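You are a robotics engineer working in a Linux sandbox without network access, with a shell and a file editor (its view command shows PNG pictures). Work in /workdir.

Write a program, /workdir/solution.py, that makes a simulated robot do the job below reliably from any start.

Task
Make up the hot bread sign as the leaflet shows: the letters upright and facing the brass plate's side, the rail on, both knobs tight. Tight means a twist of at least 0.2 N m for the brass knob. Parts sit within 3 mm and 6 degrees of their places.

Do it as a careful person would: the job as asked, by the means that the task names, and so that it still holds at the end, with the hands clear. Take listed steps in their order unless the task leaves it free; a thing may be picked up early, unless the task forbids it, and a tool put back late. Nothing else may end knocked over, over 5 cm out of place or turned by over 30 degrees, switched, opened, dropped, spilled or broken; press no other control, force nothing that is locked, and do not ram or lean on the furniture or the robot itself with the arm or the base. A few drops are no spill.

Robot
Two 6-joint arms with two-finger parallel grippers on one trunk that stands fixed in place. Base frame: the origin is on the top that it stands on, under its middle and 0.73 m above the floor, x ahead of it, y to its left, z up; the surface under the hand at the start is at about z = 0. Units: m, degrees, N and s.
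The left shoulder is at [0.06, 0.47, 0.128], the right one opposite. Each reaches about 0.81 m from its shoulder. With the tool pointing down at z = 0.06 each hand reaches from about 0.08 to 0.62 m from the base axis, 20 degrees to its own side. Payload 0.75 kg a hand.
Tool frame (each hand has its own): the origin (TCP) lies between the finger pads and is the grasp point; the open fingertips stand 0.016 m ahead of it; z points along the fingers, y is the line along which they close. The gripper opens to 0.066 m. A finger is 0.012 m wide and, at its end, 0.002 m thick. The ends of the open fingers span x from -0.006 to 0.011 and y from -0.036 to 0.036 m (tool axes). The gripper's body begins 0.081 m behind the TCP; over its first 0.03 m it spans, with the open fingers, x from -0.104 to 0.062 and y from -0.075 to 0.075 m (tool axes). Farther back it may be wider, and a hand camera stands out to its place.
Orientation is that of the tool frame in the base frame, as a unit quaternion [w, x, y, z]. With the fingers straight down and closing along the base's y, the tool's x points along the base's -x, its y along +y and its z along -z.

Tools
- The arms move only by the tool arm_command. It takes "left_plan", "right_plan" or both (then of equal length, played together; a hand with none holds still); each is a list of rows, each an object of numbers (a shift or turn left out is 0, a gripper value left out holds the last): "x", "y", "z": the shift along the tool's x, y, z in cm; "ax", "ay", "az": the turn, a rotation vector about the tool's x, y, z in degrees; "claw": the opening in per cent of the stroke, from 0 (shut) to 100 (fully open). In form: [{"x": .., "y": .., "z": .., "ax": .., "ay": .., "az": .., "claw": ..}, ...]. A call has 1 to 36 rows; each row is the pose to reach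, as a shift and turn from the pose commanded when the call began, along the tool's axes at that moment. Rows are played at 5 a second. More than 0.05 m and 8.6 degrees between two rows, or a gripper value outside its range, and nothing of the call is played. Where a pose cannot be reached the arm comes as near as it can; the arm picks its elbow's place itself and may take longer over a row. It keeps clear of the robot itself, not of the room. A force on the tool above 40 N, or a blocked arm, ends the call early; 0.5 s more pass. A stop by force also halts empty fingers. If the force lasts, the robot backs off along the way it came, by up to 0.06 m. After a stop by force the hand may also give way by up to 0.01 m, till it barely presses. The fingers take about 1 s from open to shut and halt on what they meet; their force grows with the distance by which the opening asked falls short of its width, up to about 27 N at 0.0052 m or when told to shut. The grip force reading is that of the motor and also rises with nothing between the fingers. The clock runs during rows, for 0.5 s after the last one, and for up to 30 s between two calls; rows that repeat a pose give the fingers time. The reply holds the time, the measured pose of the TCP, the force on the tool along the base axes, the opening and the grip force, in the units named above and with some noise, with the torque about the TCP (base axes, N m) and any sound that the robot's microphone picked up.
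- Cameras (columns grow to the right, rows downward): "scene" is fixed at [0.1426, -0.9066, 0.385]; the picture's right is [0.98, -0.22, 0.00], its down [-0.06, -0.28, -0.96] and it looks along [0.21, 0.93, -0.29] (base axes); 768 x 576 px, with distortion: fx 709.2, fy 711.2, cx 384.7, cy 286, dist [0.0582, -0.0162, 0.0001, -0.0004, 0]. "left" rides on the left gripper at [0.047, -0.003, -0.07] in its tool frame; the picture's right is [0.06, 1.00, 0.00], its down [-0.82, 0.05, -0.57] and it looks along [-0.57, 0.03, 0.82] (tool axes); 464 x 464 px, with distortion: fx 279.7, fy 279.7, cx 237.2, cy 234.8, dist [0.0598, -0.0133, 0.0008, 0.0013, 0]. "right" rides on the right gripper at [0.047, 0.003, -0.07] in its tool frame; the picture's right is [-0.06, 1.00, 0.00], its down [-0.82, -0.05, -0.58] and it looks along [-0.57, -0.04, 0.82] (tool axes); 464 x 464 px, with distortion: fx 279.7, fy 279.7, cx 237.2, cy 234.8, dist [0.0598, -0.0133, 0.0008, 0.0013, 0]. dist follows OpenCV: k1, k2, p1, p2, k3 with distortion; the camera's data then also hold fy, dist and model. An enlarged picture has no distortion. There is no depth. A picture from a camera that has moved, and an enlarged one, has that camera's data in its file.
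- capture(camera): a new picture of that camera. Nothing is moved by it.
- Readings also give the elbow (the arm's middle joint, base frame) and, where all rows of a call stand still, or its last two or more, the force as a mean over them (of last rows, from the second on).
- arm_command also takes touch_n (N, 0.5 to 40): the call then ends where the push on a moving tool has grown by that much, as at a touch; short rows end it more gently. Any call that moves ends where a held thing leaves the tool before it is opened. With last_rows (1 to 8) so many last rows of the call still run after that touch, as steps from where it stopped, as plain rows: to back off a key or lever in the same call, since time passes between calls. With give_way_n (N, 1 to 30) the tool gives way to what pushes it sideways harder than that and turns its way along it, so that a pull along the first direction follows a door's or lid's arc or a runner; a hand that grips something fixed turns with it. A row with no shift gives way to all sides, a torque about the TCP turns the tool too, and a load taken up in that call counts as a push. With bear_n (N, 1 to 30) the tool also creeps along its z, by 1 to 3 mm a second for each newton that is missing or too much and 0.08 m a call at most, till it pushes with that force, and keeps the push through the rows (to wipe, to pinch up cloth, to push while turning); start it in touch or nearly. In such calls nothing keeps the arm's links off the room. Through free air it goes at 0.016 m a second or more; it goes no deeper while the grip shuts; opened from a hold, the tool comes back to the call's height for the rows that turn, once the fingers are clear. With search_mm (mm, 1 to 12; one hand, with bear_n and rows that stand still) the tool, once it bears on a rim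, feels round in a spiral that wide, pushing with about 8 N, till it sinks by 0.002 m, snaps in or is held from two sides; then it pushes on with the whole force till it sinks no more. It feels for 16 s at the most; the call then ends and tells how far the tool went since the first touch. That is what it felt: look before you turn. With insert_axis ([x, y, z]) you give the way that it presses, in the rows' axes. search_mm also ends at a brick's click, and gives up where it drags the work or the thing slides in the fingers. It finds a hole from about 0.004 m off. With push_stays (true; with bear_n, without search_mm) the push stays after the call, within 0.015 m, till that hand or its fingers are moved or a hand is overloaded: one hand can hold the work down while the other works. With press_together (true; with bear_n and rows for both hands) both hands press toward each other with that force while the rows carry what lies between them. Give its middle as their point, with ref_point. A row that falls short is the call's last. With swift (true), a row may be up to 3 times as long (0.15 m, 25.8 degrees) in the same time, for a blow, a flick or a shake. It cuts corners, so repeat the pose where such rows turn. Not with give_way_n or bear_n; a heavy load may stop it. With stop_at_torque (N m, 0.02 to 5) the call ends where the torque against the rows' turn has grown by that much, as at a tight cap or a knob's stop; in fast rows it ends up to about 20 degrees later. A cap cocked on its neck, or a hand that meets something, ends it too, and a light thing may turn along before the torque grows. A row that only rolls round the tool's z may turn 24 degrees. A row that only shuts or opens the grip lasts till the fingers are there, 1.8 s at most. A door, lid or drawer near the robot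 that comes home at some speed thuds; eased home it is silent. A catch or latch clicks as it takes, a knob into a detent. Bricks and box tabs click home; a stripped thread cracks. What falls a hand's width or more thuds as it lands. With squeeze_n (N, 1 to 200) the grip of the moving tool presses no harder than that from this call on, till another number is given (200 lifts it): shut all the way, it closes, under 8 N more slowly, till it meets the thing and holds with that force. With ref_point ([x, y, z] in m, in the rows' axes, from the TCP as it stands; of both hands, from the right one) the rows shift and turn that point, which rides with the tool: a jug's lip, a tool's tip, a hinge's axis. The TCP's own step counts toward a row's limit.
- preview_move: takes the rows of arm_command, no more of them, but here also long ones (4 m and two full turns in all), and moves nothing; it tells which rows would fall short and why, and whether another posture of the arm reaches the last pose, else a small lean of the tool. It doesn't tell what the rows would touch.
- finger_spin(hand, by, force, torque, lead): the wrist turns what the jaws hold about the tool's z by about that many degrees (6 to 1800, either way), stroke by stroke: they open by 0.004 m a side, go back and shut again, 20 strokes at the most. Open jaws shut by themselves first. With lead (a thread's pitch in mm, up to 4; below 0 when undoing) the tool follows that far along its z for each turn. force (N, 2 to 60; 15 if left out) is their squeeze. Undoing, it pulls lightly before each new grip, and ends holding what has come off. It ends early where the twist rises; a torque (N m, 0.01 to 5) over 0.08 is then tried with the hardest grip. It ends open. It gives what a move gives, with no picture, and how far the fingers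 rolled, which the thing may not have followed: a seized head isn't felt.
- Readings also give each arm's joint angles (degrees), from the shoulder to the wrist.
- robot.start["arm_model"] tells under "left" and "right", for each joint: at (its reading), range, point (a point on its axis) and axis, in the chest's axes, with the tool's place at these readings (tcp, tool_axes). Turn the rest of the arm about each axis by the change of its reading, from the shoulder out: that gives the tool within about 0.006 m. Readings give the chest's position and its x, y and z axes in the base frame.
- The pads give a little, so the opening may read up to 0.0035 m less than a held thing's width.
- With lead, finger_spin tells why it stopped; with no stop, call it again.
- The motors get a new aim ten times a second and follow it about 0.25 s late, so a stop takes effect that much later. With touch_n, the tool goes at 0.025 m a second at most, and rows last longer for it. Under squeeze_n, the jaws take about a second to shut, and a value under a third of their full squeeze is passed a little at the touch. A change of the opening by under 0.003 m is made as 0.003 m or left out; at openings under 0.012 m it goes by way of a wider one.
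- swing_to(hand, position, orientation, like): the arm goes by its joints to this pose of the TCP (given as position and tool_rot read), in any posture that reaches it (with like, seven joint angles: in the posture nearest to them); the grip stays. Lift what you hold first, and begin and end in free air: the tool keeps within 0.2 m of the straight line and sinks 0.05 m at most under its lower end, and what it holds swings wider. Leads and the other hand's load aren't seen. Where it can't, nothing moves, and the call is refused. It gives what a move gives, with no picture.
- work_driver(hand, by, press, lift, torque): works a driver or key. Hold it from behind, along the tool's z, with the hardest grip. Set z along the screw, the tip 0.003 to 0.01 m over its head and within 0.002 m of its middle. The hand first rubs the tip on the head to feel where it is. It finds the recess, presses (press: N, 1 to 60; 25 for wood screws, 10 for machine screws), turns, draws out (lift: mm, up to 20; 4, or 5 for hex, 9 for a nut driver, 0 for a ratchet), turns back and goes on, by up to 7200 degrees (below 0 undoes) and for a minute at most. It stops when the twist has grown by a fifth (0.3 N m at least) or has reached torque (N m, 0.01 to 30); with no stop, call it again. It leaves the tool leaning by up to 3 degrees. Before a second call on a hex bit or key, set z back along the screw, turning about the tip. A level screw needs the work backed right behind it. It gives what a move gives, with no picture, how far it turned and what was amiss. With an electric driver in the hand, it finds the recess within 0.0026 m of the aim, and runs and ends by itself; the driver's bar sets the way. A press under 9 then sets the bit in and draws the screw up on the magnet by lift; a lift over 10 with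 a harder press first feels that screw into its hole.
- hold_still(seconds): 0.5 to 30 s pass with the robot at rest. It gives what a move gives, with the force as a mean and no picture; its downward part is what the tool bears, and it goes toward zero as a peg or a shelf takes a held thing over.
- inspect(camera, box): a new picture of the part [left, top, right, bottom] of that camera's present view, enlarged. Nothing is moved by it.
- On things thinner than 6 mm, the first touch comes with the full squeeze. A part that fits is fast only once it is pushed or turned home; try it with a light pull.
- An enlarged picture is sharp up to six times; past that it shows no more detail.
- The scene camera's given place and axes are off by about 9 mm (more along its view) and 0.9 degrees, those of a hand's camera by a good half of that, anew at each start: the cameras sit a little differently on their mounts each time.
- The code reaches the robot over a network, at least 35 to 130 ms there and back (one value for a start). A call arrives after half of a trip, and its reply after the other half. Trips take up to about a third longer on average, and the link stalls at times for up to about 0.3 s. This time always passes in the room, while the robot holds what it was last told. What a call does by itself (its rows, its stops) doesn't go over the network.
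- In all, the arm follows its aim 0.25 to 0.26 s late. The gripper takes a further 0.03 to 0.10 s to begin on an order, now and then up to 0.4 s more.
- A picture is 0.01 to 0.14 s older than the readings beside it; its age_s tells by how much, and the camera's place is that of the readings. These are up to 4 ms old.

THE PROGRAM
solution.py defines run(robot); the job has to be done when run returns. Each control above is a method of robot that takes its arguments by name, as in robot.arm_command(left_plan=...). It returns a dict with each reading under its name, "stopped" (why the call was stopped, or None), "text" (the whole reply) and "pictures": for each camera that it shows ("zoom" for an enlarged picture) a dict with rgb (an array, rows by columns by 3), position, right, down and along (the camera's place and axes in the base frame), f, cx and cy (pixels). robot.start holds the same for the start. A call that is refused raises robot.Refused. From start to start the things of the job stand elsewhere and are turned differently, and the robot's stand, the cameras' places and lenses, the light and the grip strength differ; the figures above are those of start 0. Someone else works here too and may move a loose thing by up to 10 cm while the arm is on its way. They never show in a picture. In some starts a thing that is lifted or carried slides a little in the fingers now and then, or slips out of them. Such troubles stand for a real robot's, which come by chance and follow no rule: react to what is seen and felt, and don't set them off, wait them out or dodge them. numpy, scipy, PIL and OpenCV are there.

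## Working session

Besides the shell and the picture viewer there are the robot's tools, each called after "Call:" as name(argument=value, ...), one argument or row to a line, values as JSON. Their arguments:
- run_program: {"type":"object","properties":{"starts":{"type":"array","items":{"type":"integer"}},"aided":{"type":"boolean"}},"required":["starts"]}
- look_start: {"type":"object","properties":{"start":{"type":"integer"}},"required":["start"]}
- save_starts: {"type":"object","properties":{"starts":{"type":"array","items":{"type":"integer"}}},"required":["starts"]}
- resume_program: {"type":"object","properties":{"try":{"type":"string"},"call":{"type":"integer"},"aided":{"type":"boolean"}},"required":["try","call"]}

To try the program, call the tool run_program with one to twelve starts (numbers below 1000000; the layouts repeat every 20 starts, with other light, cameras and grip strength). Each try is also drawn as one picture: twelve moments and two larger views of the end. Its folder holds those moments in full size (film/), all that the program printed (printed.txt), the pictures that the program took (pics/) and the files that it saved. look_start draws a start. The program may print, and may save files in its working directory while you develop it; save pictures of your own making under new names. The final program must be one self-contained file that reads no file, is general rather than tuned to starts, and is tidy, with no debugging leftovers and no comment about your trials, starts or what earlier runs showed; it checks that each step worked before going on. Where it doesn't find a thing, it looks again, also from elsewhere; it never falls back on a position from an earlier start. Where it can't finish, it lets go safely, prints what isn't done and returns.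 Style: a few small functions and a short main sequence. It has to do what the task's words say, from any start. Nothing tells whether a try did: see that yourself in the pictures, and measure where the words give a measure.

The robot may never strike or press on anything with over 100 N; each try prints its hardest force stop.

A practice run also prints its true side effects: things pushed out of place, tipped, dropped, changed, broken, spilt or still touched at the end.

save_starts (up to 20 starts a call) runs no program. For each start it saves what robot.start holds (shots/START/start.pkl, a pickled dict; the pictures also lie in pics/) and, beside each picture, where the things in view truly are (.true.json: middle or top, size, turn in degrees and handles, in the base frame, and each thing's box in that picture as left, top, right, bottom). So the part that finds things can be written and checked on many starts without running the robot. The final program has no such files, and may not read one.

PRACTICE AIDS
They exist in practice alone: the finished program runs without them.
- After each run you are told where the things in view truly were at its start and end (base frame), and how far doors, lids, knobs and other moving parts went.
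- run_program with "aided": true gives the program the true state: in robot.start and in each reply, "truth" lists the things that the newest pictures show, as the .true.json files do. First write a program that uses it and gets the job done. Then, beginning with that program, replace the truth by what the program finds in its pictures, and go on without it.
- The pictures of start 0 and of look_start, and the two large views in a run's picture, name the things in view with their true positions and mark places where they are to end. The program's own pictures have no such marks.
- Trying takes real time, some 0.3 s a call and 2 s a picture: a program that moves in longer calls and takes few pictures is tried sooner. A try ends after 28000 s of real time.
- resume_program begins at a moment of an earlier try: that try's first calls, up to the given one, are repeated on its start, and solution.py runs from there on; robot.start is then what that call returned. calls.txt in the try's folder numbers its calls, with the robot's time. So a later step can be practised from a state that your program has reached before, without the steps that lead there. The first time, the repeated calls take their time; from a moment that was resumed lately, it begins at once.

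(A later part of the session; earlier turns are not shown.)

```bash
cd /workdir && cat src/p3_arm.py
```

```text
# ---------------------------------------------------------------- arms

STROKE = 0.066
STIFFNESS = np.array([43, 265, 227, 78, 37, 10.4])
PLAY = spread(1, 0.25)


class Arm:
    """One arm: where its tool truly is, and which aims take it to a wanted pose."""

    def __init__(self, side, belief):
        self.side, self.belief = side, belief
        self.offset, self.flex = Unknown(np.zeros(6)), Unknown(np.zeros(6))
        self.stand, self.play, self.mount, self.grip = (Unknown(np.eye(4)) for _ in range(4))
        belief.loosen(self.stand, carried(pose(shoulder(side)), spread(2, 0.3)))
        belief.loosen(self.offset, np.diag(rad([1.3, 1.0, 1.3, 2.5, 2.5, 3.5]) ** 2))
        belief.loosen(self.flex, np.diag(rad([0.01, 0.08, 0.2, 0.5, 0.5, 0.01]) ** 2))
        belief.loosen(self.play, PLAY)
        belief.loosen(self.mount, spread((3.5, 3.5, 7), 0.4))
        self.q = self.width = self.torque = self.aim = self.goal = self.lens = self.load = None
        self.knows_fingers = False
        self.drive, self.trim, self.push = np.zeros(6), np.zeros((2, 6)), np.zeros(3)

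    def pose(self, q=None):
        q = self.q if q is None else q
        bent = q + self.offset.value + self.flex.value * gravity(q)
        return self.stand.value @ forward(self.side, bent) @ self.play.value

    def tip(self):
        """The pose of the part that the hand holds or is about to take; without one, that of the tool."""
        return self.pose() @ self.grip.value

    def joints(self, T):
        """The readings at which the tip truly has this pose."""
        tool = inv(self.stand.value) @ T @ inv(self.play.value @ self.grip.value)
        q = inverse(self.side, tool, STRETCH) - self.offset.value
        return q - self.flex.value * gravity(q)

    def read(self, reply):
        w, x, y, z = reply[self.side + "_tool_rot"]
        q = inverse(self.side, pose(reply[self.side + "_position"], Rotation.from_quat([x, y, z, w]).as_matrix()))
        if self.q is not None:
            self.belief.fade(self.play, np.exp(-norm(q - self.q)), PLAY)
        self.q, self.width = q, reply[self.side + "_width"]
        self.torque = -forward(self.side, q)[:3, 2] @ reply[self.side + "_wrist_torque"]

    def lead(self, q):
        """How far the aim has to lie beyond q to make up for sag and for friction."""
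        load = gravity(q)
        sag = rad([0, 0.17, 0.45, 0, 0, 0]) + rad([0, 0.195, 0, 0.5, 0.8, 0]) * load
        friction = rad([0.13, 0.58, 0.4, 0.14, 0.18, 0.22]) + rad([0, 0.1, 0, 0, 0, 0]) * np.abs(load)
        return friction * self.drive - sag + (self.trim * np.clip([self.drive, -self.drive], 0, 1)).sum(0)

    def aims(self, path, push=(0, 0, 0)):
        """Poses to command so that the joints follow this path while the fingertips come to push so hard (N)."""
        tips = [apply(forward(self.side, self.q + d), (0, 0, 0.04)) for d in np.eye(7, 6) * 1e-5]
        give = (np.array(tips[:6]) - tips[6]) / 1e-5 / STIFFNESS[:, None]
        self.drive, self.goal, out = np.zeros(6), self.q, []
        for q, force in zip(path, np.linspace(self.push, push, len(path) + 1)[1:]):
            self.drive, self.goal, self.push = (self.drive + (q - self.goal) / rad(0.08)).clip(-1, 1), q, force
            out.append(forward(self.side, q + self.lead(q) + give @ force))
        return out

    def learn(self):
        """Corrects the lead by what the last move through free air fell short."""
        short = (self.goal - self.q).clip(-0.01, 0.01)
        self.trim += 0.15 * short * np.array([self.drive > 0.9, self.drive < -0.9])

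    def way(self, T):
        """How far the tool has to go to bring the tip to T, with turns counted in."""
        D = inv(self.pose()) @ T @ inv(self.grip.value)
        return max(norm(D[:3, 3]), 0.2 * norm(rotvec(D)))

    def miss(self, T):
        """How many mm the part is off the pose T just beyond the fingertips, along the axes of T."""
        point = apply(inv(self.grip.value), (0, 0, 0.03))
        return (apply(inv(T) @ self.tip(), point) - point) / MM


def as_row(D, r=None):
    r = rotvec(D) if r is None else r
    return dict(zip(("x", "y", "z", "ax", "ay", "az"), map(float, [*D[:3, 3] * 100, *deg(r)])))


def row_length(D):
    """A move as a multiple of the longest row allowed."""
    only_rolls = np.allclose(D[:3, 2:], np.eye(4)[:3, 2:], atol=1e-9)
    return max(norm(D[:3, 3]) / 0.049, norm(rotvec(D)) / rad(23 if only_rolls else 8.4))


def subdivided(steps):
    """Puts rows in between so that no hand's row is too long; each step holds one pose for each hand."""
    out = []
    for before, after in zip(steps, steps[1:]):
        count = int(max(row_length(inv(A) @ B) for A, B in zip(before, after))) + 1
        out += [[between(A, B, (k + 1) / count) for A, B in zip(before, after)] for k in range(count)]
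    return out


class Rig:
    """Both arms and the calls that move them."""

    def __init__(self, robot, belief):
        self.robot = robot
        self.arms = [Arm(side, belief) for side in SIDE]
        self.call(lambda: robot.start)
        self.anchor(self.arms, 0.55)

    def call(self, control, **arguments):
        try:
            reply = control(**arguments)
        except self.robot.Refused as refusal:
            raise Trouble(f"a call was refused: {refusal}") from None
        for arm in self.arms:
            arm.read(reply)
        return reply

    def anchor(self, arms, stretch=STRETCH):
        """Commands the present poses outright, elbow up: rows count from the commanded pose and their errors add up."""
        for arm in arms:
            q = inverse(arm.side, forward(arm.side, arm.q), stretch)
            arm.aim = arm.aims([q])[0]
            x, y, z, w = Rotation.from_matrix(arm.aim[:3, :3]).as_quat().tolist()
            a, s = deg(q).tolist(), -SIDE[arm.side]
            with suppress(Trouble):
                self.call(self.robot.swing_to, hand=arm.side, position=arm.aim[:3, 3].tolist(),
                          orientation=[w, x, y, z], like=[s * a[0], a[1], 0, a[2] + 90, s * a[3], a[4], s * a[5]])

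    def follow(self, paths, opening=None, push=None, **options):
        """Plays one joint path for each arm given. With push, even a nil one, the hands may be in touch."""
        count = max(map(len, paths.values()))
        aims = [[arm.aim] + arm.aims(path + path[-1:] * (count - len(path)), (0, 0, 0) if push is None else push)
                for arm, path in paths.items()]
        rows = subdivided(list(zip(*aims)))
        claw = {} if opening is None else {"claw": float(100 * opening / STROKE)}
        for k in range(0, len(rows), 36):
            for i, arm in enumerate(paths):
                options[arm.side + "_plan"] = [as_row(inv(arm.aim) @ row[i]) | claw for row in rows[k:k + 36]]
                arm.aim = rows[k:k + 36][-1][i]
            stopped = self.call(self.robot.arm_command, **options)["stopped"]
            if stopped:
                break
        if stopped or any(np.abs(arm.goal - arm.q).max() > rad(6) for arm in paths):
            self.anchor(paths)
            raise Trouble(f"the arm fell short: {stopped}")
        for arm in paths if push is None else ():
            arm.learn()

    def glide(self, goals, step, **options):
        count = int(max(arm.way(T) for arm, T in goals.items()) / (step * MM)) + 1
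        self.follow({arm: [arm.joints(between(arm.tip(), T, (k + 1) / count)) for k in range(count)]
                     for arm, T in goals.items()}, **options)

    def move(self, arms, T, step=20, **options):
        """Takes the tip of each arm straight to T, in rows of so many mm."""
        self.glide(dict.fromkeys(arms, T), step, **options)

    def trace(self, arms, poses, **options):
        self.follow({arm: [arm.joints(T) for T in poses] for arm in arms}, **options)

    def lift(self, arms, by, step=20, **options):
        self.glide({arm: by @ arm.tip() for arm in arms}, step, **options)

    def back(self, arms, mm, T=None, **options):
        """Draws each hand back along its fingers, from where it is or from where its tip would be at T."""
        self.glide({arm: pose(-mm * MM * arm.pose()[:3, 2]) @ (arm.tip() if T is None else T) for arm in arms},
                   15, **options)

    def sweep(self, arm, T, **options):
        """Takes the tip to T by turning every joint about evenly, without a dip on the way."""
        end = arm.joints(T)
        count = int(norm((end - arm.q) * (1.5, 1.3, 1, 1, 1, 1)) / rad(7)) + 2
        path = np.array([forward(arm.side, q) for q in np.linspace(arm.q, end, count)])
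        path[:, 2, 3] = np.linspace(path[0, 2, 3], path[-1, 2, 3], count)
        self.follow({arm: [inverse(arm.side, P) for P in path[1:]]}, **options)
        self.anchor([arm])

    def clears_body(self, arm, T):
        """Asks whether the tool may go in to T, with a little to spare, without meeting the robot itself."""
        T = between(pose(T[:3, 3]), pose(shoulder(arm.side)), 0.03) @ shift(z=-5) @ pose(r=T[:3, :3])
        before, there = (arm.joints(T @ shift(z=z) @ arm.grip.value) for z in (-150, 0))
        rows, last = [], np.zeros(3)
        for q in (*np.linspace(arm.q, before, 5), there):
            D = inv(arm.aim) @ forward(arm.side, q)
            last = min(rotvec(D), rotvec(D) * (1 - 2 * np.pi / (norm(rotvec(D)) + 1e-9)), key=lambda r: norm(r - last))
            rows.append(as_row(D, last))
        return "fall short" not in self.robot.preview_move(**{arm.side + "_plan": rows})["text"]

    def settle(self, arms, T, within, tries=5):
        """Moves until each tip is within so many mm of T."""
        for _ in range(tries):
            off = [arm for arm in arms if norm(arm.miss(T) / within) > 1 or arm.way(T) > 0.005]
            if off:
                self.move(off, T, step=8)
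            if any(norm(arm.miss(T)) > 10 for arm in off):
                raise Trouble("something is in the way")

    def stay(self, arms, push=(0, 0, 0), **options):
        self.follow({arm: [arm.q] * 4 for arm in arms}, push=push, **options)

    def roll(self, arm, degrees):
        """Rolls the wrist alone."""
        rows = [{"az": float(a)} for a in np.linspace(0, degrees, int(abs(degrees) / 23.5) + 2)[1:]]
        arm.aim = arm.aim @ turn(z=degrees)
        stopped = self.call(self.robot.arm_command, **{arm.side + "_plan": rows})["stopped"]
        if stopped:
            self.anchor([arm])
            raise Trouble(f"the wrist was stopped: {stopped}")
```

```bash
cd /workdir && cat src/p7_job.py
```

```text
# ---------------------------------------------------------------- handling parts

GENTLY = dict(push=(0, 0, 0))


def stays_put(world, arm, thing):
    """Measures where a thing is now, unless it has gone from where it was."""
    before, view = apply(thing.pose(), thing.shape.points), world.look(arm)
    undo = world.belief.checkpoint()
    if world.sees(view, thing) and norm(apply(thing.pose(), thing.shape.points) - before, axis=1).max() < 0.008:
        return True
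    undo()
    return False


def watch(world, arm, thing):
    if not stays_put(world, arm, thing):
        raise Trouble(f"the {thing.name} is no longer where it was")


def gripping(arm):
    return abs(arm.width - span(arm.load, inv(arm.grip.value))) < 0.003


def check_grip(arms):
    if not all(map(gripping, arms)):
        raise Trouble(f"the fingers do not hold the {arms[0].load.name}")


def reach(world, part, hold):
    """Brings the open fingers round a part, looking at it on the way."""
    rig, landmark = world.rig, part.holder if isinstance(part.holder, Rack) else part
    arms = [arm for arm in rig.arms if arm.side in hold]
    park(rig, but=[arms[0], part.holder])
    for arm in arms:
        grip = hold[arm.side]
        arm.grip = Unknown(inv(grip))
        fly(rig, arm, part.pose() @ grip @ shift(z=-90) @ inv(grip), opening=opening_for(part, grip))
        watch(world, arm, landmark)
    rig.back(arms, 35, part.pose())
    for arm in arms:
        watch(world, arm, landmark)
    rig.settle(arms, part.pose(), (1, 1, 1.5))
    return arms


def shut(world, arms, part):
    """Shuts the fingers on a part, which centres it between them."""
    world.rig.stay(arms, opening=0)
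    T = part.pose()
    world.belief.fix(part.place)
    for arm in arms:
        off = (inv(arm.pose()) @ T @ inv(arm.grip.value))[:3, 3]
        arm.load, arm.grip = part, Unknown(pose(off * (1, 0, 1)) @ arm.grip.value)
        part.holder, part.place = arm, arm.grip
        world.doubt(part, spread((1, 0.6, 1), (1, 1.5, 0.7)))
    check_grip(arms)


def let_go(world, arms):
    world.rig.stay(arms, opening=opening_for(arms[0].load, inv(arms[0].grip.value)))
    for arm in arms:
        world.belief.fix(arm.grip)
        arm.load = None


def leave(world, arms, part):
    """Draws the open fingers back from a part and checks that it has stayed."""
    world.rig.back(arms, 40)
    for arm in arms:
        watch(world, arm, part)


def take(world, part, hold):
    """Grips a part, lifts it clear and measures how it sits in the fingers."""
    arms = reach(world, part, hold)
    part.last_pose = part.pose()
    shut(world, arms, part)
    if isinstance(part, Knob):  # which may lie right under an arm's shoulder
        world.rig.back(arms, 70, **GENTLY)
    else:
        world.rig.lift(arms, shift(z=25), 5, **GENTLY)
        world.rig.lift(arms, shift(z=-25) @ part.lift)
    check_grip(arms)
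    for arm in arms:
        world.sees(world.look(arm), part)
    return arms


def carry(rig, arms, T):
    if len(arms) == 1:
        park(rig, but=arms)
        fly(rig, arms[0], T)
    rig.move(arms, T)
    check_grip(arms)


def release(world, arms, T):
    """Lets go of a part on the table. A tile that keels over against a finger is stood up again."""
    part = arms[0].load
    let_go(world, arms)
    for _ in range(3):
        world.put(part, None, T, part.slack(2, 2))
        if not isinstance(part, Tile) or stays_put(world, arms[0], part) and abs(part.pose()[2, 1] - T[2, 1]) < 0.06:
            return
        for opening in (0, arms[0].width):
            world.rig.stay(arms, opening=opening)


def set_down(world, arms, T):
    rig, part = world.rig, arms[0].load
    carry(rig, arms, part.lift @ T)
    for above in (part.lift, shift(z=15)):
        rig.settle(arms, above @ T, 4)
        for arm in arms:
            view = world.look(arm)
            world.sees(view, world.base)
            world.sees(view, part)
    rig.settle(arms, shift(z=4) @ T, 1.5)
    rig.move(arms, shift(z=-2) @ T, 1.5, **GENTLY)
    release(world, arms, T)
    leave(world, arms, part)


def put_aside(world, arms):
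    """Puts the part on a free spot, upright or else as it lay; the rail may also go on its rest."""
    part, hold = arms[0].load, {arm.side: inv(arm.grip.value) for arm in arms}
    obstacles = world.poses(but=part)
    as_it_lay = part.shape.lying(pose(r=part.last_pose[:3, :3])) * int(part.last_pose[2, 2] < 0.8)
    spots = free_spots(part, obstacles, part.rests[:1] + as_it_lay)
    next_holds = part.seating_holds + part.righting_holds()
    if part is world.rail and world.rest.known():
        spots += [(0, world.rest.pose() @ shift(z=REST_TOP) @ turn(z=yaw)) for yaw in (0, 180)]
    spot = cheapest(spots, lambda spot: effort(part, hold, spot[1], obstacles)
                    + min(effort(part, next_hold, spot[1], obstacles) for next_hold in next_holds))
    if spot is None:
        raise Trouble(f"there is no room to put the {part.name} down")
    set_down(world, arms, spot[1])


def pluck(world, part, hold):
    put_aside(world, take(world, part, hold))
    part.astray = True


def drag(world, part, hold, T):
    arms = reach(world, part, hold)
    shut(world, arms, part)
    world.rig.move(arms, shift(z=1) @ T, 6, **GENTLY)
    let_go(world, arms)
    world.put(part, None, T, PUSHED)
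    world.rig.back(arms, 60)
    world.sees(world.look(arms[0]), part)


def turn_upright(world, part, first, second, T):
    """One hand lifts a part that lies on its side or back. The other takes it over by its top and puts it down."""
    rig, keep_level = world.rig, part is world.rail
    giver = take(world, part, first)
    carry(rig, giver, rolled(T, part.last_pose) if keep_level else T)
    rig.move(giver, T)
    taker = reach(world, part, second)
    shut(world, taker, part)
    let_go(world, giver)
    rig.back(giver, 90)
    park(rig, but=taker)
    rig.move(taker, rolled(T, np.eye(4)) if keep_level else T)
    put_aside(world, taker)


# ---------------------------------------------------------------- making up the sign

NUDGES = [(s * x, s * y) for x, y in ((0, 0), (1.4, 0), (0, 1.2), (1.4, 1.2), (1.4, -1.2), (2.8, 0)) for s in (-1, 1)]
WIGGLE = [turn(z=45 * k) @ shift(1 + 0.08 * k) @ turn(z=2.5 * np.cos(rad(90 * k)) - 45 * k) for k in range(16)]
JOLTED, SEATED = spread((0.5, 0.5, 0), (0, 0, 0.2)), spread((0.3, 0.3, 0.7), 0.3)
TIGHT = 0.245  # N m, with the wrist's own friction


def cocked(world, arm, knob):
    """Whether a push has tipped the knob in the fingers instead of taking it onto its post."""
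    world.doubt(knob, SLIPPED)
    return not world.sees(world.look(arm), knob) or knob.pose()[2, 2] < np.cos(rad(9))


def insert(world, arms, seat):
    """Lowers the part into its seat in the base. Where it lands on the rim, it is lifted and aimed anew."""
    rig, base, part = world.rig, world.base, arms[0].load

    def mouth(x, y, z):
        return base.pose() @ shift(x, y, z + part.depth) @ seat

    def sunk():
        return min(-arm.miss(mouth(0, 0, 0))[2] for arm in arms)

    def take_aim():
        check_grip(arms)
        world.doubt(base, JOLTED)
        for arm in arms:
            view = world.look(arm)
            world.sees(view, base)
            if part.looseness is not None:
                world.doubt(part, part.looseness)
                if not world.sees(view, part):
                    raise Trouble(f"the {part.name} has slipped in the fingers")

    carry(rig, arms, mouth(0, 0, part.hover))
    world.doubt(base, JOLTED)
    for arm in arms:
        watch(world, arm, base)
    for nudge in NUDGES:
        take_aim()
        rig.settle(arms, mouth(*nudge, 6), (1, 1, 2), tries=2)
        take_aim()
        rig.settle(arms, mouth(*nudge, 2), (part.aim, part.aim, 1.5))
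        rig.move(arms, mouth(*nudge, -5.5), 1.5, **GENTLY)
        if sunk() < 3.5 and isinstance(part, Tile):
            rig.trace(arms, [mouth(*nudge, -5) @ T for T in WIGGLE + [shift()]], **GENTLY)
        if sunk() > 3.5:
            rig.move(arms, mouth(*nudge, -part.depth - 2), 2.5, **GENTLY)
        home = sunk() > part.depth - part.leeway
        tipped = isinstance(part, Knob) and cocked(world, arms[0], part)
        if home and not tipped:
            return check_grip(arms)
        rig.lift(arms, shift(z=sunk() + 6), 4, **GENTLY)
        rig.move(arms, mouth(0, 0, part.hover))
    raise Trouble(f"the {part.name} does not go in")


def bring(world, part, hold, goal, stops):
    """Takes a part to a stop on the table, or into the base."""
    seat = inv(world.base.pose()) @ goal
    arms = take(world, part, hold)
    if stops:
        set_down(world, arms, goal)
        return
    insert(world, arms, seat)
    let_go(world, arms)
    world.put(part, world.base, seat, SEATED)
    world.doubt(world.base, JOLTED)
    if isinstance(part, Tile):  # Seen edge on, it would look much the same upright and on its side.
        world.rig.back(arms, 40)
        review(world, part, trusted=True)
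    else:
        leave(world, arms, part)


def advance(world, part):
    """Takes a part one step toward its seat: rights it, moves it on or frees it."""
    for planner, action in ((meeting, turn_upright), (route, bring), (slide, drag), (way_out, pluck)):
        if plan := planner(world, part):
            part.failed_holds.append(plan[0])
            action(world, part, *plan)
            part.failed_holds.pop()
            return
    raise Trouble(f"the {part.name} cannot be gripped where it lies")


def sits_in(world, part, seat):
    off = inv(world.base.pose() @ seat) @ part.pose()
    return norm(off[:2, 3]) < 3 * MM and -9 < off[2, 3] / MM < part.leeway and norm(rotvec(off)) < rad(20)


def install(world, part):
    for _ in range(8):
        locate(world, [world.base, part.root()])
        for seat in part.seats:
            if sits_in(world, part, seat):
                sunk = min(0, (inv(world.base.pose() @ seat) @ part.pose())[2, 3])
                return world.put(part, world.base, seat @ pose((0, 0, sunk)))
        advance(world, part)
    raise Trouble(f"the {part.name} gets no nearer to its seat")


def stroke(rig, arm):
    """Turns the knob, pressing on it, as far as the wrist goes. Where the twist rises, gives three readings of it."""
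    twists = []
    rig.stay([arm], opening=0)
    rig.stay([arm], push=(0, 0, -7))
    while arm.q[5] < rad(140) and len(twists) < 3 and arm.width > KNOB.size[0] - 0.0014:
        rig.roll(arm, 8 if twists else 22)
        if twists or arm.torque > 0.18:
            twists.append(arm.torque)
    return twists


def fasten(world, knob):
    """Sets a knob on its post and screws it down, gripping it anew for each stroke, until it is tight on the rail."""
    install(world, knob)
    rig, base, post, firm = world.rig, world.base, knob.place.value[:2, 3], 0
    hold = min(knob.turning_holds, key=lambda hold: effort(knob, hold, knob.pose(), world.poses(but=knob)))
    world.doubt(knob, SEATED)
    [arm] = reach(world, knob, hold)
    for _ in range(16):
        if not firm or arm.q[5] > rad(60):
            rig.roll(arm, -158 - deg(arm.q[5]))
            rig.anchor([arm])
        place = inv(base.pose()) @ arm.tip()
        world.put(knob, base, pose((*post, knob.place.value[2, 3])) @ turn(z=heading(place)), SEATED)
        world.doubt(base, JOLTED)
        watch(world, arm, knob)
        rig.settle([arm], knob.pose(), (0.6, 0.6, 1.2), tries=4)
        height = arm.tip()[2, 3]
        twists = stroke(rig, arm)
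        knob.place.value = shift(z=np.clip((arm.tip()[2, 3] - height) / MM, -0.85, 0)) @ knob.place.value
        rig.stay([arm], opening=opening_for(knob, hold[arm.side]))
        if knob.place.value[2, 3] < (RAIL_TOP + 2.5) * MM:
            firm += sum(twist > TIGHT for twist in twists)
        if firm >= 3:
            return leave(world, [arm], knob)
    raise Trouble("the knob does not come tight")


# ---------------------------------------------------------------- the job

ATTEMPTS = 8


def draw_back(world):
    """Gets the hands away from whatever they touch. A part that is no longer between the fingers is lost."""
    rig = world.rig
    for arm in rig.arms:
        part = arm.load
        if part and not gripping(arm):
            let_go(world, [arm])
            if not any(other.load is part for other in rig.arms):
                world.lose(part)
        elif not part:
            rig.stay([arm], opening=min(arm.width + 0.01, STROKE))
    with suppress(Trouble):
        rig.back(rig.arms, 50)


def recover(world, parts, trust_base):
    """Frees the hands and looks anew at the base and at the parts in hand."""
    draw_back(world)
    for thing in dict.fromkeys([*set(parts) & {world.rail}, world.base, *(part.root() for part in parts), *parts]):
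        if holding := [arm for arm in world.rig.arms if arm.load is thing]:
            put_aside(world, holding)
        else:
            review(world, thing, trusted=trust_base if thing is world.base else isinstance(thing.holder, Thing))


def persist(world, step, *parts):
    """Does a step, and tries it again after a setback."""
    for attempt in range(ATTEMPTS):
        try:
            if attempt:
                recover(world, parts, trust_base=attempt % 3 > 0)
            return step(world, *parts)
        except Trouble as trouble:
            print("Setback:", trouble)
    raise Trouble("too many setbacks")


def survey(world):
    """Finds the things on the table and reads the letters."""
    locate(world, [world.base])
    for arm in world.rig.arms:
        calibrate(world, arm)
    find(world, [world.leaflet, world.rail, world.rest, *world.racks, *world.knobs])
    locate(world, [world.rail, *world.racks, *world.knobs])
    for rack in world.racks:
        read_rack(world, rack)
    if Counter(WORD) - Counter(tile.letter for tile in world.tiles):
        for rack in world.racks:
            world.lose(rack)
        raise Trouble("some letters were not found")


def set_letters(world):
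    persist(world, survey)
    for letter, x in zip(WORD, SLOT_X):
        slot = apply(world.base.pose(), (x * MM, 0, 0))
        tile = min((tile for tile in world.tiles if tile.letter == letter and not tile.seats),
                   key=lambda tile: norm(tile.centre() - slot))
        tile.seats = [shift(x, 0, SLOT_FLOOR)]
        persist(world, install, tile)


def put_rail_on(world):
    persist(world, install, world.rail)


def screw_knobs_on(world):
    posts = sorted((-POST_X, POST_X), key=lambda x: (world.base.pose() @ shift(x))[1, 3])
    for knob, x in zip(sorted(world.knobs, key=lambda knob: knob.centre()[1]), posts):
        knob.seats = [shift(x, 0, POST_TIP - knob.depth) @ turn(z=yaw) for yaw in ANY_YAW]
        persist(world, fasten, knob)


def stand_down(world):
    """Puts down whatever the hands still hold and takes them clear."""
    holding = [arm for arm in world.rig.arms if arm.load]
    with suppress(Trouble):
        if holding:
            put_aside(world, holding)
    with suppress(Trouble):
        draw_back(world)
        park(world.rig)


def run(robot):
    world = World(robot)
    to_do = {"the letters": set_letters, "the rail": put_rail_on, "the knobs": screw_knobs_on}
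    try:
        for name, step in list(to_do.items()):
            step(world)
            del to_do[name]
    except Trouble as trouble:
        print(f"Not done: {', '.join(to_do)} ({trouble}).")
    stand_down(world)
```

```bash
cd /workdir && cat src/p4_world.py src/p6_find.py
```

```text
# ---------------------------------------------------------------- the things on the table

ANY_YAW = range(0, 360, 30)


def holds_of(grips):
    """One-handed holds. A hold gives, for each hand, the tool's pose in the part's frame."""
    return [{side: grip} for grip in grips for side in SIDE]


def rail_grips(xs, rolls=(0, 90, 180, 270), ends=(0, 180)):
    """Grips from these sides of the rail, straight or tilted, with the lowest corner of the fingertips at x."""
    return [turn(z=end) @ shift(z=8) @ turn(x=roll) @ downward(x, 0, -5.5, 0, tilt) @ shift(-9, 0, -16)
            for x, roll, end, tilt in product(xs, rolls, ends, (0, 30))]


def pinches(z, sides, yaws, beyond, tilts=(0,)):
    """Grips from these sides of a small part, with the fingertips so many mm beyond the point z on its axis."""
    return [shift(z=z) @ side @ downward(0, 0, 0, yaw, tilt) @ shift(-3.7, 0, beyond - 16)
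            for side, yaw, tilt in product(sides, yaws, tilts)]


class Thing:
    """Something on the table (no holder), in another thing or in a hand.

    It is sought as a patch (length, width and height above the table) of its tint (hue, the hue's spread,
    saturation). Its rests are the poses in which it may lie there, leaning by so many degrees. Its flips look the
    same but for a mark on one face; marked() rates a picture of that face, above 1 where the mark is there.
    A small part that has gone astray may also lie in one of its tumbles, askew or on top of something.
    A face seen at less than its glancing angle mirrors the table and so is not part of the outline.
    """
    name, shape, lean, flips, tumbles = "robot", FIXTURES, 0.05, [], []
    least_share, glancing, oriented, astray = 0.65, 0, True, False

    def __init__(self):
        self.holder, self.place, self.last_pose, self.failed_holds = None, Unknown(None), None, []

    def pose(self):
        return self.holder.pose() @ self.place.value if self.holder else self.place.value

    def centre(self):
        return apply(self.pose(), self.shape.middle)

    def root(self):
        return self.holder if isinstance(self.holder, Thing) else self

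    def known(self):
        return self.root().place.value is not None

    def stances(self, place):
        return [place @ rest for rest in self.rests + (self.tumbles if self.astray else [])]

    def slack(self, mm, degrees):
        """The covariance of its pose where it lies on the table, shifted and turned by about so much."""
        return spread((mm, mm, 0.2 + rad(self.lean) * self.shape.size[0] / 4 / MM), (self.lean, self.lean, degrees))


class Base(Thing):
    name, shape, tint, patch = "base", BASE, (30, 12, 0.32), (424, 80, 22)
    rests = flips = [turn(), turn(z=180)]
    face, face_size, oriented, glancing = shift(0, -38, 14.5), (170, 26), False, 13

    def stances(self, place):
        """Once its front is known, it may be pushed about but is not turned round."""
        return [T for T in super().stances(place) if not self.oriented or T[:3, 0] @ self.last_pose[:3, 0] > 0]

    def marked(self, rgb):
        red, green, blue = np.log(rgb + 6).T
        yellow = 2 * green - red - blue
        return (np.median(yellow[70:-70, 14:-14]) - np.median(yellow[np.r_[:20, -20:0], 14:-14])) / 0.15


class Rack(Thing):
    name, shape, tint, patch = "letter rack", RACK, (54, 8, 0.39), (150, 122, 22)
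    rests, least_share = RACK.lying(*(turn(z=yaw) for yaw in range(0, 360, 90))), 0.76


class Rest(Thing):
    name, shape, tint, patch = "rail rest", REST, (54, 8, 0.39), (260, 72, 6)
    rests = REST.lying(turn())


class Leaflet(Thing):
    name, shape, tint, patch = "leaflet", LEAFLET, (42, 20, 0.17), (290, 40, 141)
    rests, lean, least_share = [turn(z=yaw) @ shift(-50, -80) for yaw in (0, 180)], 1, 0.52


class Part(Thing):
    """A thing that goes into one of its seats in the base.

    From its hover above the seat's mouth it is aimed to within its aim; it is in once it has sunk by its depth,
    less its leeway (all in mm). A touch on the way may shift it in the fingers by its looseness.
    """
    lift, hover, aim, looseness = shift(z=60), 25, 0.6, None
    seats, handovers, dragging_holds = [], [], []

    def righting_holds(self):
        return holds_of(first for first, _ in self.handovers)

    def plucking_holds(self):
        return []


class Tile(Part):
    name, tint, patch = "tile", (72, 22, 0.09), (58, 32, 8)
    rests, lean, least_share = TILE.lying(turn()), 2, 0.86
    tumbles = TILE.lying(*(turn(z=yaw) @ side for yaw in range(0, 180, 45)
                           for side in (turn(), turn(x=90), turn(y=90))))
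    # Off the middle, a fingertip cannot wedge between the strokes of the raised letter.
    seating_holds = holds_of(downward(0, 0, 50.5, yaw, tilt) @ shift(x) for yaw in (0, 180)
                             for tilt, x in ((0, 1.3), (12, -5), (22, -3)))
    holds = seating_holds + holds_of(downward(0, 0, z, yaw + flip, tilt) @ shift(-3) for flip in (0, 180)
                                     for z, yaw, tilt in ((48, 0, -22), (58, 90, 0)))
    handovers = list(product(pinches(22, [turn(x=90), turn(x=-90)], (90, 270), 2)
                             + pinches(18, [turn(y=90), turn(y=-90), turn(y=180)], (0, 180), 2),
                             [downward(0, 0, 50.5, yaw) @ shift(1.3) for yaw in (0, 180)]))
    hover, aim, depth, leeway = 55, 0.45, BASE_TOP - SLOT_FLOOR, 4
    looseness = spread((0.3, 0.2, 0.5), (0.7, 1, 0.3))
    flips = [over @ turn(z=yaw) for over in (turn(), shift(z=58) @ turn(x=180)) for yaw in (0, 180)]
    face, face_size, letter = shift(0, -4, 32), (38, 56), None

    @property
    def shape(self):
        return HELD_TILE if isinstance(self.holder, Arm) else TILE

    def plucking_holds(self):
        faces = [turn(x=90), turn(x=-90)]
        return holds_of(grip for z in (10, 48) for grip in pinches(z, faces, (90, 270), 0, (-30, 30)))

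    def marked(self, rgb):
        return letter_likeness(rgb, self.letter) / 0.7


class Rail(Part):
    name, shape, tint, patch = "rail", RAIL, (34, 12, 0.36), (416, 28, 20)
    rests = RAIL.lying(turn(), turn(x=90)) + [shift(z=REST_TOP)]
    seating_holds = [{side: turn(z=yaw + 90 * SIDE[side]) @ downward(-x, 0, 18.5, 0) for side, x in zip(SIDE, xs)}
                     for yaw in (90, 270) for xs in product((152, 176, 194), repeat=2)]
    holds = seating_holds + holds_of(rail_grips([-4], [0]))
    dragging_holds = holds_of(rail_grips([-190, -140, 140, 190]))
    handovers = [(grip, turn(z=end) @ downward(18, 0, 18.5, yaw)) for end, yaw in product((0, 180), repeat=2)
                 for grip in rail_grips([-24], (90, 180, 270), [end])]
    lift, depth, leeway = shift(-40, 0, 120), POST_TIP - POST_SHOULDER, 2.5
    seats = [shift(z=POST_SHOULDER + 0.5) @ turn(z=yaw) for yaw in (0, 180)]
    flips, face, face_size, oriented = [turn(), shift(z=16) @ turn(x=180)], turn(x=90), (100, 30), False

    def marked(self, rgb):
        profile = np.log(rgb + 6).mean((1, 2))
        return np.abs(profile[4:] + profile[:-4] - 2 * profile[2:-2])[13:-13].max() / 0.25


class Knob(Part):
    name, shape, tint, patch = "knob", KNOB, (74, 7, 0.6), (24, 24, 14)
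    rests, least_share = KNOB.lying(turn()), 0.72
    tumbles = KNOB.lying(*(turn(z=yaw) @ turn(x=roll) for roll, step in ((75, 45), (155, 90))
                           for yaw in range(0, 360, step)))
    seating_holds = holds_of(downward(0, 0, 18, yaw) @ shift(x=-3) for yaw in ANY_YAW)
    turning_holds = holds_of(downward(0, 0, 19.5, yaw) for yaw in ANY_YAW)
    holds = seating_holds + holds_of(downward(0, 0, 14, yaw, tilt) @ shift(z=-7)
                                     for tilt, step in ((25, 30), (-20, 15), (-36, 10)) for yaw in range(0, 360, step))
    handovers = list(product(pinches(14, [turn(x=roll) for roll in (-90, -150, 180)], (90, 270), 5),
                             pinches(14, [turn()], (0, 180), 5)))
    depth, leeway, looseness = 5.5, 2, spread((0.3, 0.2, 0.5), (0.7, 3, 0.3))

    def plucking_holds(self):
        return holds_of(pinches(13, [pose(r=self.pose()[:3, :3].T)], range(0, 360, 20), 7, (0, -20, 20, -36, 36)))


PUSHED, SLIPPED = spread((8, 8, 0), (0, 0, 3)), spread((3, 0.7, 5), (2, 9, 2))
ASKEW, LEANING = spread((0, 0, 15), 15), carried(shift(z=-24), spread((1, 0.5, 0.3), (8, 2, 1)))


class World:
    """What is known about the things, and the looking that keeps it true."""

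    def __init__(self, robot):
        self.belief = Belief()
        self.rig = Rig(robot, self.belief)
        self.base, self.rail, self.rest, self.leaflet = Base(), Rail(), Rest(), Leaflet()
        self.racks, self.knobs, self.tiles = [Rack(), Rack()], [Knob(), Knob()], [Tile() for _ in range(12)]
        self.things = [Thing(), self.base, self.rail, self.rest, self.leaflet, *self.racks, *self.knobs, *self.tiles]
        self.put(self.things[0], None, np.eye(4))
        for tile, (rack, seat) in zip(self.tiles, product(self.racks, RACK_SEATS)):
            self.put(tile, rack, shift(*seat))

    def poses(self, but=None):
        return {thing: thing.pose() for thing in self.things if thing.known() and thing is not but}

    def tiles_in(self, holder):
        return [tile for tile in self.tiles if tile.holder is holder]

    def hidden(self, point, eye, but=None):
        return any(thing.shape.hides(apply(inv(T), [point]), apply(inv(T), eye))
                   for thing, T in self.poses(but).items())

    def put(self, thing, holder, place, cov=None):
        """Notes a thing's place; without cov it counts as exact."""
        self.belief.fix(thing.place)
        thing.holder, thing.place = holder, Unknown(place)
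        if cov is not None:
            self.doubt(thing, cov)

    def lose(self, thing):
        thing.last_pose, thing.astray = thing.pose(), bool(thing.tumbles)
        thing.oriented &= thing is self.base or not thing.flips
        self.put(thing, None, None)

    def doubt(self, thing, cov):
        """Allows for a move along the holder's axes; in a hand, turns are about the grasp point."""
        place = thing.place.value
        frame = inv(place) if isinstance(thing.holder, Arm) else pose(thing.shape.middle, place[:3, :3].T)
        self.belief.loosen(thing.place, carried(frame, cov))

    def look(self, arm, box=None):
        """A new picture, or an enlarged part of one; its camera() gives the best guess of where it was taken."""
        if box:
            view = View(self.rig.robot.inspect(camera=arm.side, box=box)["pictures"]["zoom"])
        else:
            view = View(self.rig.robot.capture(camera=arm.side)["pictures"][arm.side])
        if arm.lens is None:
            arm.lens = inv(forward(arm.side, arm.q)) @ view.reading
        q = arm.q = inverse(arm.side, view.reading @ inv(arm.lens))
        view.arm, view.camera = arm, lambda: arm.pose(q) @ arm.lens @ arm.mount.value
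        if not arm.knows_fingers:
            fit, accept = self.measure(view, lambda: inv(arm.lens @ arm.mount.value), lambda T: finger_edges(arm.width))
            if fit.share > 0.8:
                accept()
                arm.knows_fingers = True
        if arm.load:
            arm.load.holder, arm.load.place = arm, arm.grip
        for hand in self.rig.arms:
            palm = [] if hand is arm else [np.multiply(corners, MM) for corners in PALM_PARTS]
            offers_part = hand.load and apply(inv(hand.pose()), view.camera()[:3, 3])[2] > 0.06
            for corners in [] if offers_part else [finger_corners(hand.width, s) for s in (-1, 1)] + palm:
                view.blank(view.clear, inv(view.camera()) @ hand.pose(), corners)
        return view

    def outline(self, thing, T):
        """The edge samples that a camera sees of a thing, in its frame: with its tiles, from afar with the rail too."""
        eye, out = inv(T)[:3, 3], []
        frames = {other: inv(thing.pose()) @ P for other, P in self.poses().items()}
        for part in [thing] + [p for p in self.tiles + [self.rail] * int(eye[2] > 0.25) if p.holder is thing]:
            E = part.shape.edges.copy()
            E[:, :15] = (E[:, :15].reshape(-1, 3) @ frames[part][:3, :3].T).reshape(-1, 15)
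            E[:, POINT] += frames[part][:3, 3]
            rays = (eye - E[:, POINT]) / norm(eye - E[:, POINT], axis=1, keepdims=True)
            a, b = ((rays * E[:, face]).sum(1) > np.sin(rad(part.glancing)) for face in (FACE_A, FACE_B))
            out.append(E[a != b])
        E = np.vstack(out)
        for other, frame in frames.items():
            E = E[~other.shape.hides(apply(inv(frame), E[:, POINT]), apply(inv(frame), eye))]
        return E

    def measure(self, view, model, outline, scatter=None):
        """Fits the pose that model() foretells. Gives the fit and a function that takes it into the belief."""
        J, prior = self.belief.slope(model), model()
        cov = J @ self.belief.cov @ J.T + 1e-12 * np.eye(6)
        scatter = cov if scatter is None else carried(prior, scatter)
        fit = view.search(outline, prior, cov, scatter)
        return fit, lambda trust=1: self.belief.correct(model, J, twist(fit.x) @ prior, trust * fit.information)

    def fit(self, view, thing, scatter=None):
        return self.measure(view, lambda: inv(view.camera()) @ thing.pose(), lambda T: self.outline(thing, T), scatter)

    def sees(self, view, thing):
        """Fits a thing in a fresh picture. Where it fits clearly better some way off, it has moved."""
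        least = min(0.5, thing.least_share - 0.15)
        fit, accept = self.fit(view, thing)
        if fit.count and fit.share < 0.85:
            undo = self.belief.checkpoint()
            moves = {Arm: (thing, SLIPPED), Rack: (thing, LEANING)}
            self.doubt(*moves.get(type(thing.holder), (thing.root(), PUSHED)))
            wide, accept_wide = self.fit(view, thing)
            if merit(wide) > max(merit(fit), least) + 0.08 and evidence(wide) > evidence(fit) + 5:
                fit, accept = wide, accept_wide
            else:
                undo()
        if merit(fit) < least:
            return False
        accept()
        for tile in self.tiles_in(thing) if isinstance(thing, Rack) else ():
            self.sees(view, tile)
        return True


# ---------------------------------------------------------------- finding things

CELL = 4
TABLE = np.stack(np.mgrid[-100:760:CELL, -900:900:CELL, :1], -1)[:, :, 0] * MM
LOOKOUTS = [(260, 60, 0), (260, 400, 0), (480, 380, 0), (480, 80, -15), (60, 230, -75), (330, 60, -90),
            (380, 520, -75), (450, 250, -75), (200, 330, 60), (150, 0, -30), (430, 700, 30), (150, 720, 70)]


def patch_filter(length, width, yaw):
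    """Weights that reward a patch of this size and fine its colour round about."""
    reach = int(np.hypot(length, width) / 2 / CELL) + 6
    x, y = np.mgrid[-reach:reach + 1, -reach:reach + 1] * CELL
    c, s = np.cos(rad(yaw)), np.sin(rad(yaw))
    outside = np.maximum(np.abs(c * x + s * y) - length / 2, np.abs(c * y - s * x) - width / 2)
    inner, ring = outside < 0, (outside > 6) & (outside < 18)
    return (inner / inner.sum() - 0.7 * ring / ring.sum()).astype(np.float32)


def sightings(world, view, thing):
    """The few places where a picture most clearly shows a patch of the thing's size and tint."""
    (length, width, height), (hue, hue_spread, saturation) = thing.patch, thing.tint
    hues, saturations = view.tints()
    likeness = np.exp(-0.5 * ((hues - hue) / hue_spread) ** 2 - 2 * np.log(saturations / saturation) ** 2)
    into_camera = inv(view.camera())
    for other, T in world.poses().items():
        if isinstance(other, (type(thing), Leaflet)) or other is world.base and not thing.astray:
            view.blank(likeness, into_camera @ T, other.shape.points)
    pixels = view.project(into_camera @ shift(z=height), TABLE.reshape(-1, 3)).reshape(*TABLE.shape[:2], 2)
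    top = cv2.remap((likeness - 0.15) * view.clear, pixels.astype(np.float32), None, cv2.INTER_LINEAR)
    yaws = np.linspace(0, 180, length // 7, endpoint=False)
    scores = np.array([cv2.filter2D(top, -1, patch_filter(length, width, yaw), borderType=cv2.BORDER_CONSTANT)
                       for yaw in yaws])
    best, side = scores.max(0), length // CELL // 2 * 2 + 1
    peaks = np.argwhere((best > 0.2) & (best == cv2.dilate(best, np.ones((min(side, 21),) * 2))))
    return [pose(TABLE[i, j]) @ turn(z=yaws[scores[:, i, j].argmax()])
            for i, j in sorted(peaks, key=lambda peak: -best[tuple(peak)])[:3]]


def lay(world, thing, T, views):
    """Puts a thing near T and fits it in each picture in turn: twice and warily, where it may lie anyhow."""
    world.put(thing, None, T, thing.slack(30, 10) + ASKEW * thing.astray)
    fits, scatter = [], spread((max(5, 30 * thing.shape.size[0]), 5, 5 if thing.astray else 0.01), (0.01, 0.01, 4))
    for view in views * (1 + thing.astray):
        fit, accept = world.fit(view, thing, None if fits else scatter)
        accept(0.02 if thing.astray else 1)
        fits.append(fit)
    return fits[-len(views):]


def recognise(world, thing, stances, views, allowance=0.0):
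    """Tries each way in which the thing may lie. The best one is kept if two or more pictures bear it out."""
    undo, others, trials = world.belief.checkpoint(), world.poses(), []
    for T in stances:
        fits = lay(world, thing, T, views)
        shares = [fit.share * (fit.count > 30) + allowance for fit in fits]
        whole = max(v.shows(v.project(inv(v.camera()) @ thing.pose(), thing.shape.points)).mean() for v in views) > 0.7
        good = min(shares) > thing.least_share - 0.1 and (len(views) == 1 or whole and max(shares) > thing.least_share)
        free = thing.astray or clearance(thing.shape, thing.pose(), others) > -0.006
        trials.append((sum(evidence(fit, 0.5) for fit in fits), good and free, T))
        undo()
        world.put(thing, None, None)
    _, good, T = max(trials, key=lambda trial: trial[0])
    if good and len(views) > 1:
        lay(world, thing, T, views)
    return good


def apart(eye, views, enough):
    return sum(excess(norm(eye - view.camera()[:3, 3]), enough, 0.12) for view in views)


def spot(world, view, thing):
    """Seeks a thing in a picture. It counts as found once a second one, best taken from broadside, agrees."""

    def cost(eye):
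        return apart(eye, [view], 0.18) + 10 * thing.shape.size[0] * abs(apply(inv(place), eye)[0])

    def lies_at(places, *views):
        return any(recognise(world, thing, thing.stances(T), views) for T in places)

    for place in sightings(world, view, thing) + [thing.last_pose] * thing.astray:
        if lies_at([place], view):
            second = gaze(world, apply(place, (0, 0, thing.patch[2] * MM)), ANY_YAW, cost=cost)
            if second and (lies_at([place], view, second) or lies_at(sightings(world, second, thing), second, view)):
                return


def find(world, things):
    """Looks over the table from one lookout after another until all of the things are found."""
    lookouts = [(thing.last_pose[:3, 3] * (1, 1, 0), ANY_YAW, None) for thing in things
                if not thing.known() and thing.last_pose is not None]
    for batch, arm in product((LOOKOUTS[:4], LOOKOUTS[4:]), world.rig.arms):
        s = SIDE[arm.side]
        lookouts += [((x * MM, s * y * MM, 0), [s * yaw + d for d in (-20, 0, 20)], [arm]) for x, y, yaw in batch]
    for lookout in lookouts:
        missing = [thing for thing in things if not thing.known()]
        view = gaze(world, *lookout) if missing else None
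        for thing in missing if view else ():
            spot(world, view, thing)


def calibrate(world, arm):
    """Looks at the base from three sides, which shows up the errors of the arm's readings."""
    s, seen = SIDE[arm.side], 0
    for offset, yaw, height in ((0.05, 0, 340), (0.1, -90, 280), (0.12, -165, 280)):
        view = gaze(world, world.base.centre() + (0, s * offset, 0), [s * yaw + d for d in (-15, 0, 15)], [arm], height)
        seen += bool(view and world.sees(view, world.base))
    if not seen:
        raise Trouble(f"the {arm.side} camera does not see the base")


def enlarged(world, view, point, width):
    """A new picture of so many mm round a point in the view."""
    into_camera, most = inv(view.camera()), min(view.clear.shape)
    half = min(most, width * MM * view.focal[0] / apply(into_camera, point)[2]) / 2
    centre = view.project(into_camera, [point])[0].clip(half, most - half)
    return world.look(view.arm, [int(value) for value in (*centre - half, *centre + half)])


def examine(world, part):
    """Looks closely from three sides at how a small part has come to lie."""
    centre, views = part.centre(), []
    for _ in range(3):
        view = gaze(world, centre, ANY_YAW, height=280, slants=(20, 30, 40), off_axis=28,
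                    cost=lambda eye: 3 * apart(eye, views, 0.3) + 5 * world.hidden(centre, eye, but=part))
        if view:
            world.sees(view, world.base)
            views.append(enlarged(world, view, centre, 170))
    long_axis = part.pose()[:3, 0 if abs(part.pose()[2, 2]) > 0.9 else 2]
    world.lose(part)
    stances = [pose((0, 0, max(0, centre[2] - apply(T, part.shape.middle)[2]))) @ T
               for T in part.stances(pose((*centre[:2], 0), (0, 0, np.arctan2(long_axis[1], long_axis[0]))))]
    if len(views) < 2 or not recognise(world, part, stances + [part.last_pose], views, allowance=0.08):
        raise Trouble(f"cannot tell how the {part.name} lies")
    part.astray = False


def close_up(world, thing, face, width):
    """An enlarged picture of a face, which looks toward its -y; None if it cannot be seen."""
    normal, middle = -face[:3, 1], apply(face, (0, -0.002, 0))

    def cost(eye):
        facing = normal @ (eye - middle) / norm(eye - middle)
        return np.inf if world.hidden(middle, eye) else 2 * excess(facing, 0.75, 0.35)

    yaws = [heading(face) + side + d for side in (90, 270) for d in (-40, -20, 0, 20, 40)]
    view = gaze(world, middle, yaws, height=280, slants=(30, 38, 46), off_axis=33, cost=cost)
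    return enlarged(world, view, middle, 1.2 * width) if view and world.sees(view, thing) else None


def squared_up(view, face, size):
    """A face as if seen from the front, at two pixels a mm."""
    z, x = np.mgrid[size[1]:-size[1]:-1, -size[0]:size[0]] * 0.5 * MM
    pixels = view.project(inv(view.camera()) @ face, np.c_[x.ravel(), np.zeros(x.size), z.ravel()])
    return view.colours(pixels.reshape(*x.shape, 2))


def orient(world, thing):
    """Settles which way round a thing lies. Where no face in sight has the mark, a hidden one has."""
    ratings = []
    for flip in thing.flips:
        view = close_up(world, thing, thing.pose() @ flip @ thing.face, thing.face_size[0])
        ratings.append(thing.marked(squared_up(view, thing.pose() @ flip @ thing.face, thing.face_size)) if view else 1)
    if max(ratings) < 1:
        raise Trouble(f"cannot tell which way round the {thing.name} lies")
    world.put(thing, None, thing.pose() @ thing.flips[np.argmax(ratings)], thing.slack(1, 0.3))
    thing.oriented = ratings.count(max(ratings)) == 1


def locate(world, things):
    """Finds those of the things whose places are not known, and which way round they lie."""
    find(world, things)
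    for thing in things:
        if not thing.known():
            raise Trouble(f"the {thing.name} is nowhere to be seen")
        if thing.astray:
            examine(world, thing)
        if not thing.oriented:
            orient(world, thing)


def seen_from(world, thing, side):
    """Whether a thing shows where it is thought to be, looked at across its length."""
    yaws = [heading(thing.pose()) + side + d for d in (-30, 0, 30)]
    view = gaze(world, thing.centre(), yaws, height=290, slants=(28, 36), off_axis=25)
    return view and world.sees(view, thing.root()) and world.fit(view, thing)[0].share > thing.least_share - 0.12


def review(world, thing, trusted):
    """Seeks a thing anew, unless its place is trusted and it is still seen there."""
    if thing.known() and not (trusted and any(seen_from(world, thing, side) for side in (90, 270, 45, 135))):
        world.lose(thing)
    locate(world, [thing.root()])


def letter_likeness(rgb, letter):
    """How well a picture of a tile's face agrees with a letter, up to 1."""
    ink = np.zeros((320, 224), np.uint8)
    cv2.polylines(ink, [np.reshape(line, (-1, 2)) * (8, -8) + (112, 188) for line in STROKES[letter]], False, 255, 34)
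    grey = cv2.GaussianBlur(rgb.mean(2), (0, 0), 0.8) + 1
    dark = 1 - grey / cv2.morphologyEx(grey, cv2.MORPH_CLOSE, np.ones((21, 21)))
    ink = cv2.resize(ink, None, fx=0.25, fy=0.25, interpolation=cv2.INTER_AREA)
    return cv2.matchTemplate(dark, ink.astype(np.float32), cv2.TM_CCOEFF_NORMED).max()


def read_letter(view, tile):
    rgb = squared_up(view, tile.pose() @ tile.face, tile.face_size)
    likeness, letter = max((letter_likeness(rgb, letter), letter) for letter in STROKES)
    return letter if likeness > 0.75 else None


def read_rack(world, rack):
    """Reads the tiles in a rack, from other sides too where one is unclear."""
    for aside in (0, 25, -25):
        unread = [tile for tile in world.tiles_in(rack) if not tile.letter]
        view = close_up(world, rack, rack.pose() @ shift(z=52) @ turn(z=aside), 150) if unread else None
        for tile in unread if view else ():
            tile.letter = read_letter(view, tile)
```

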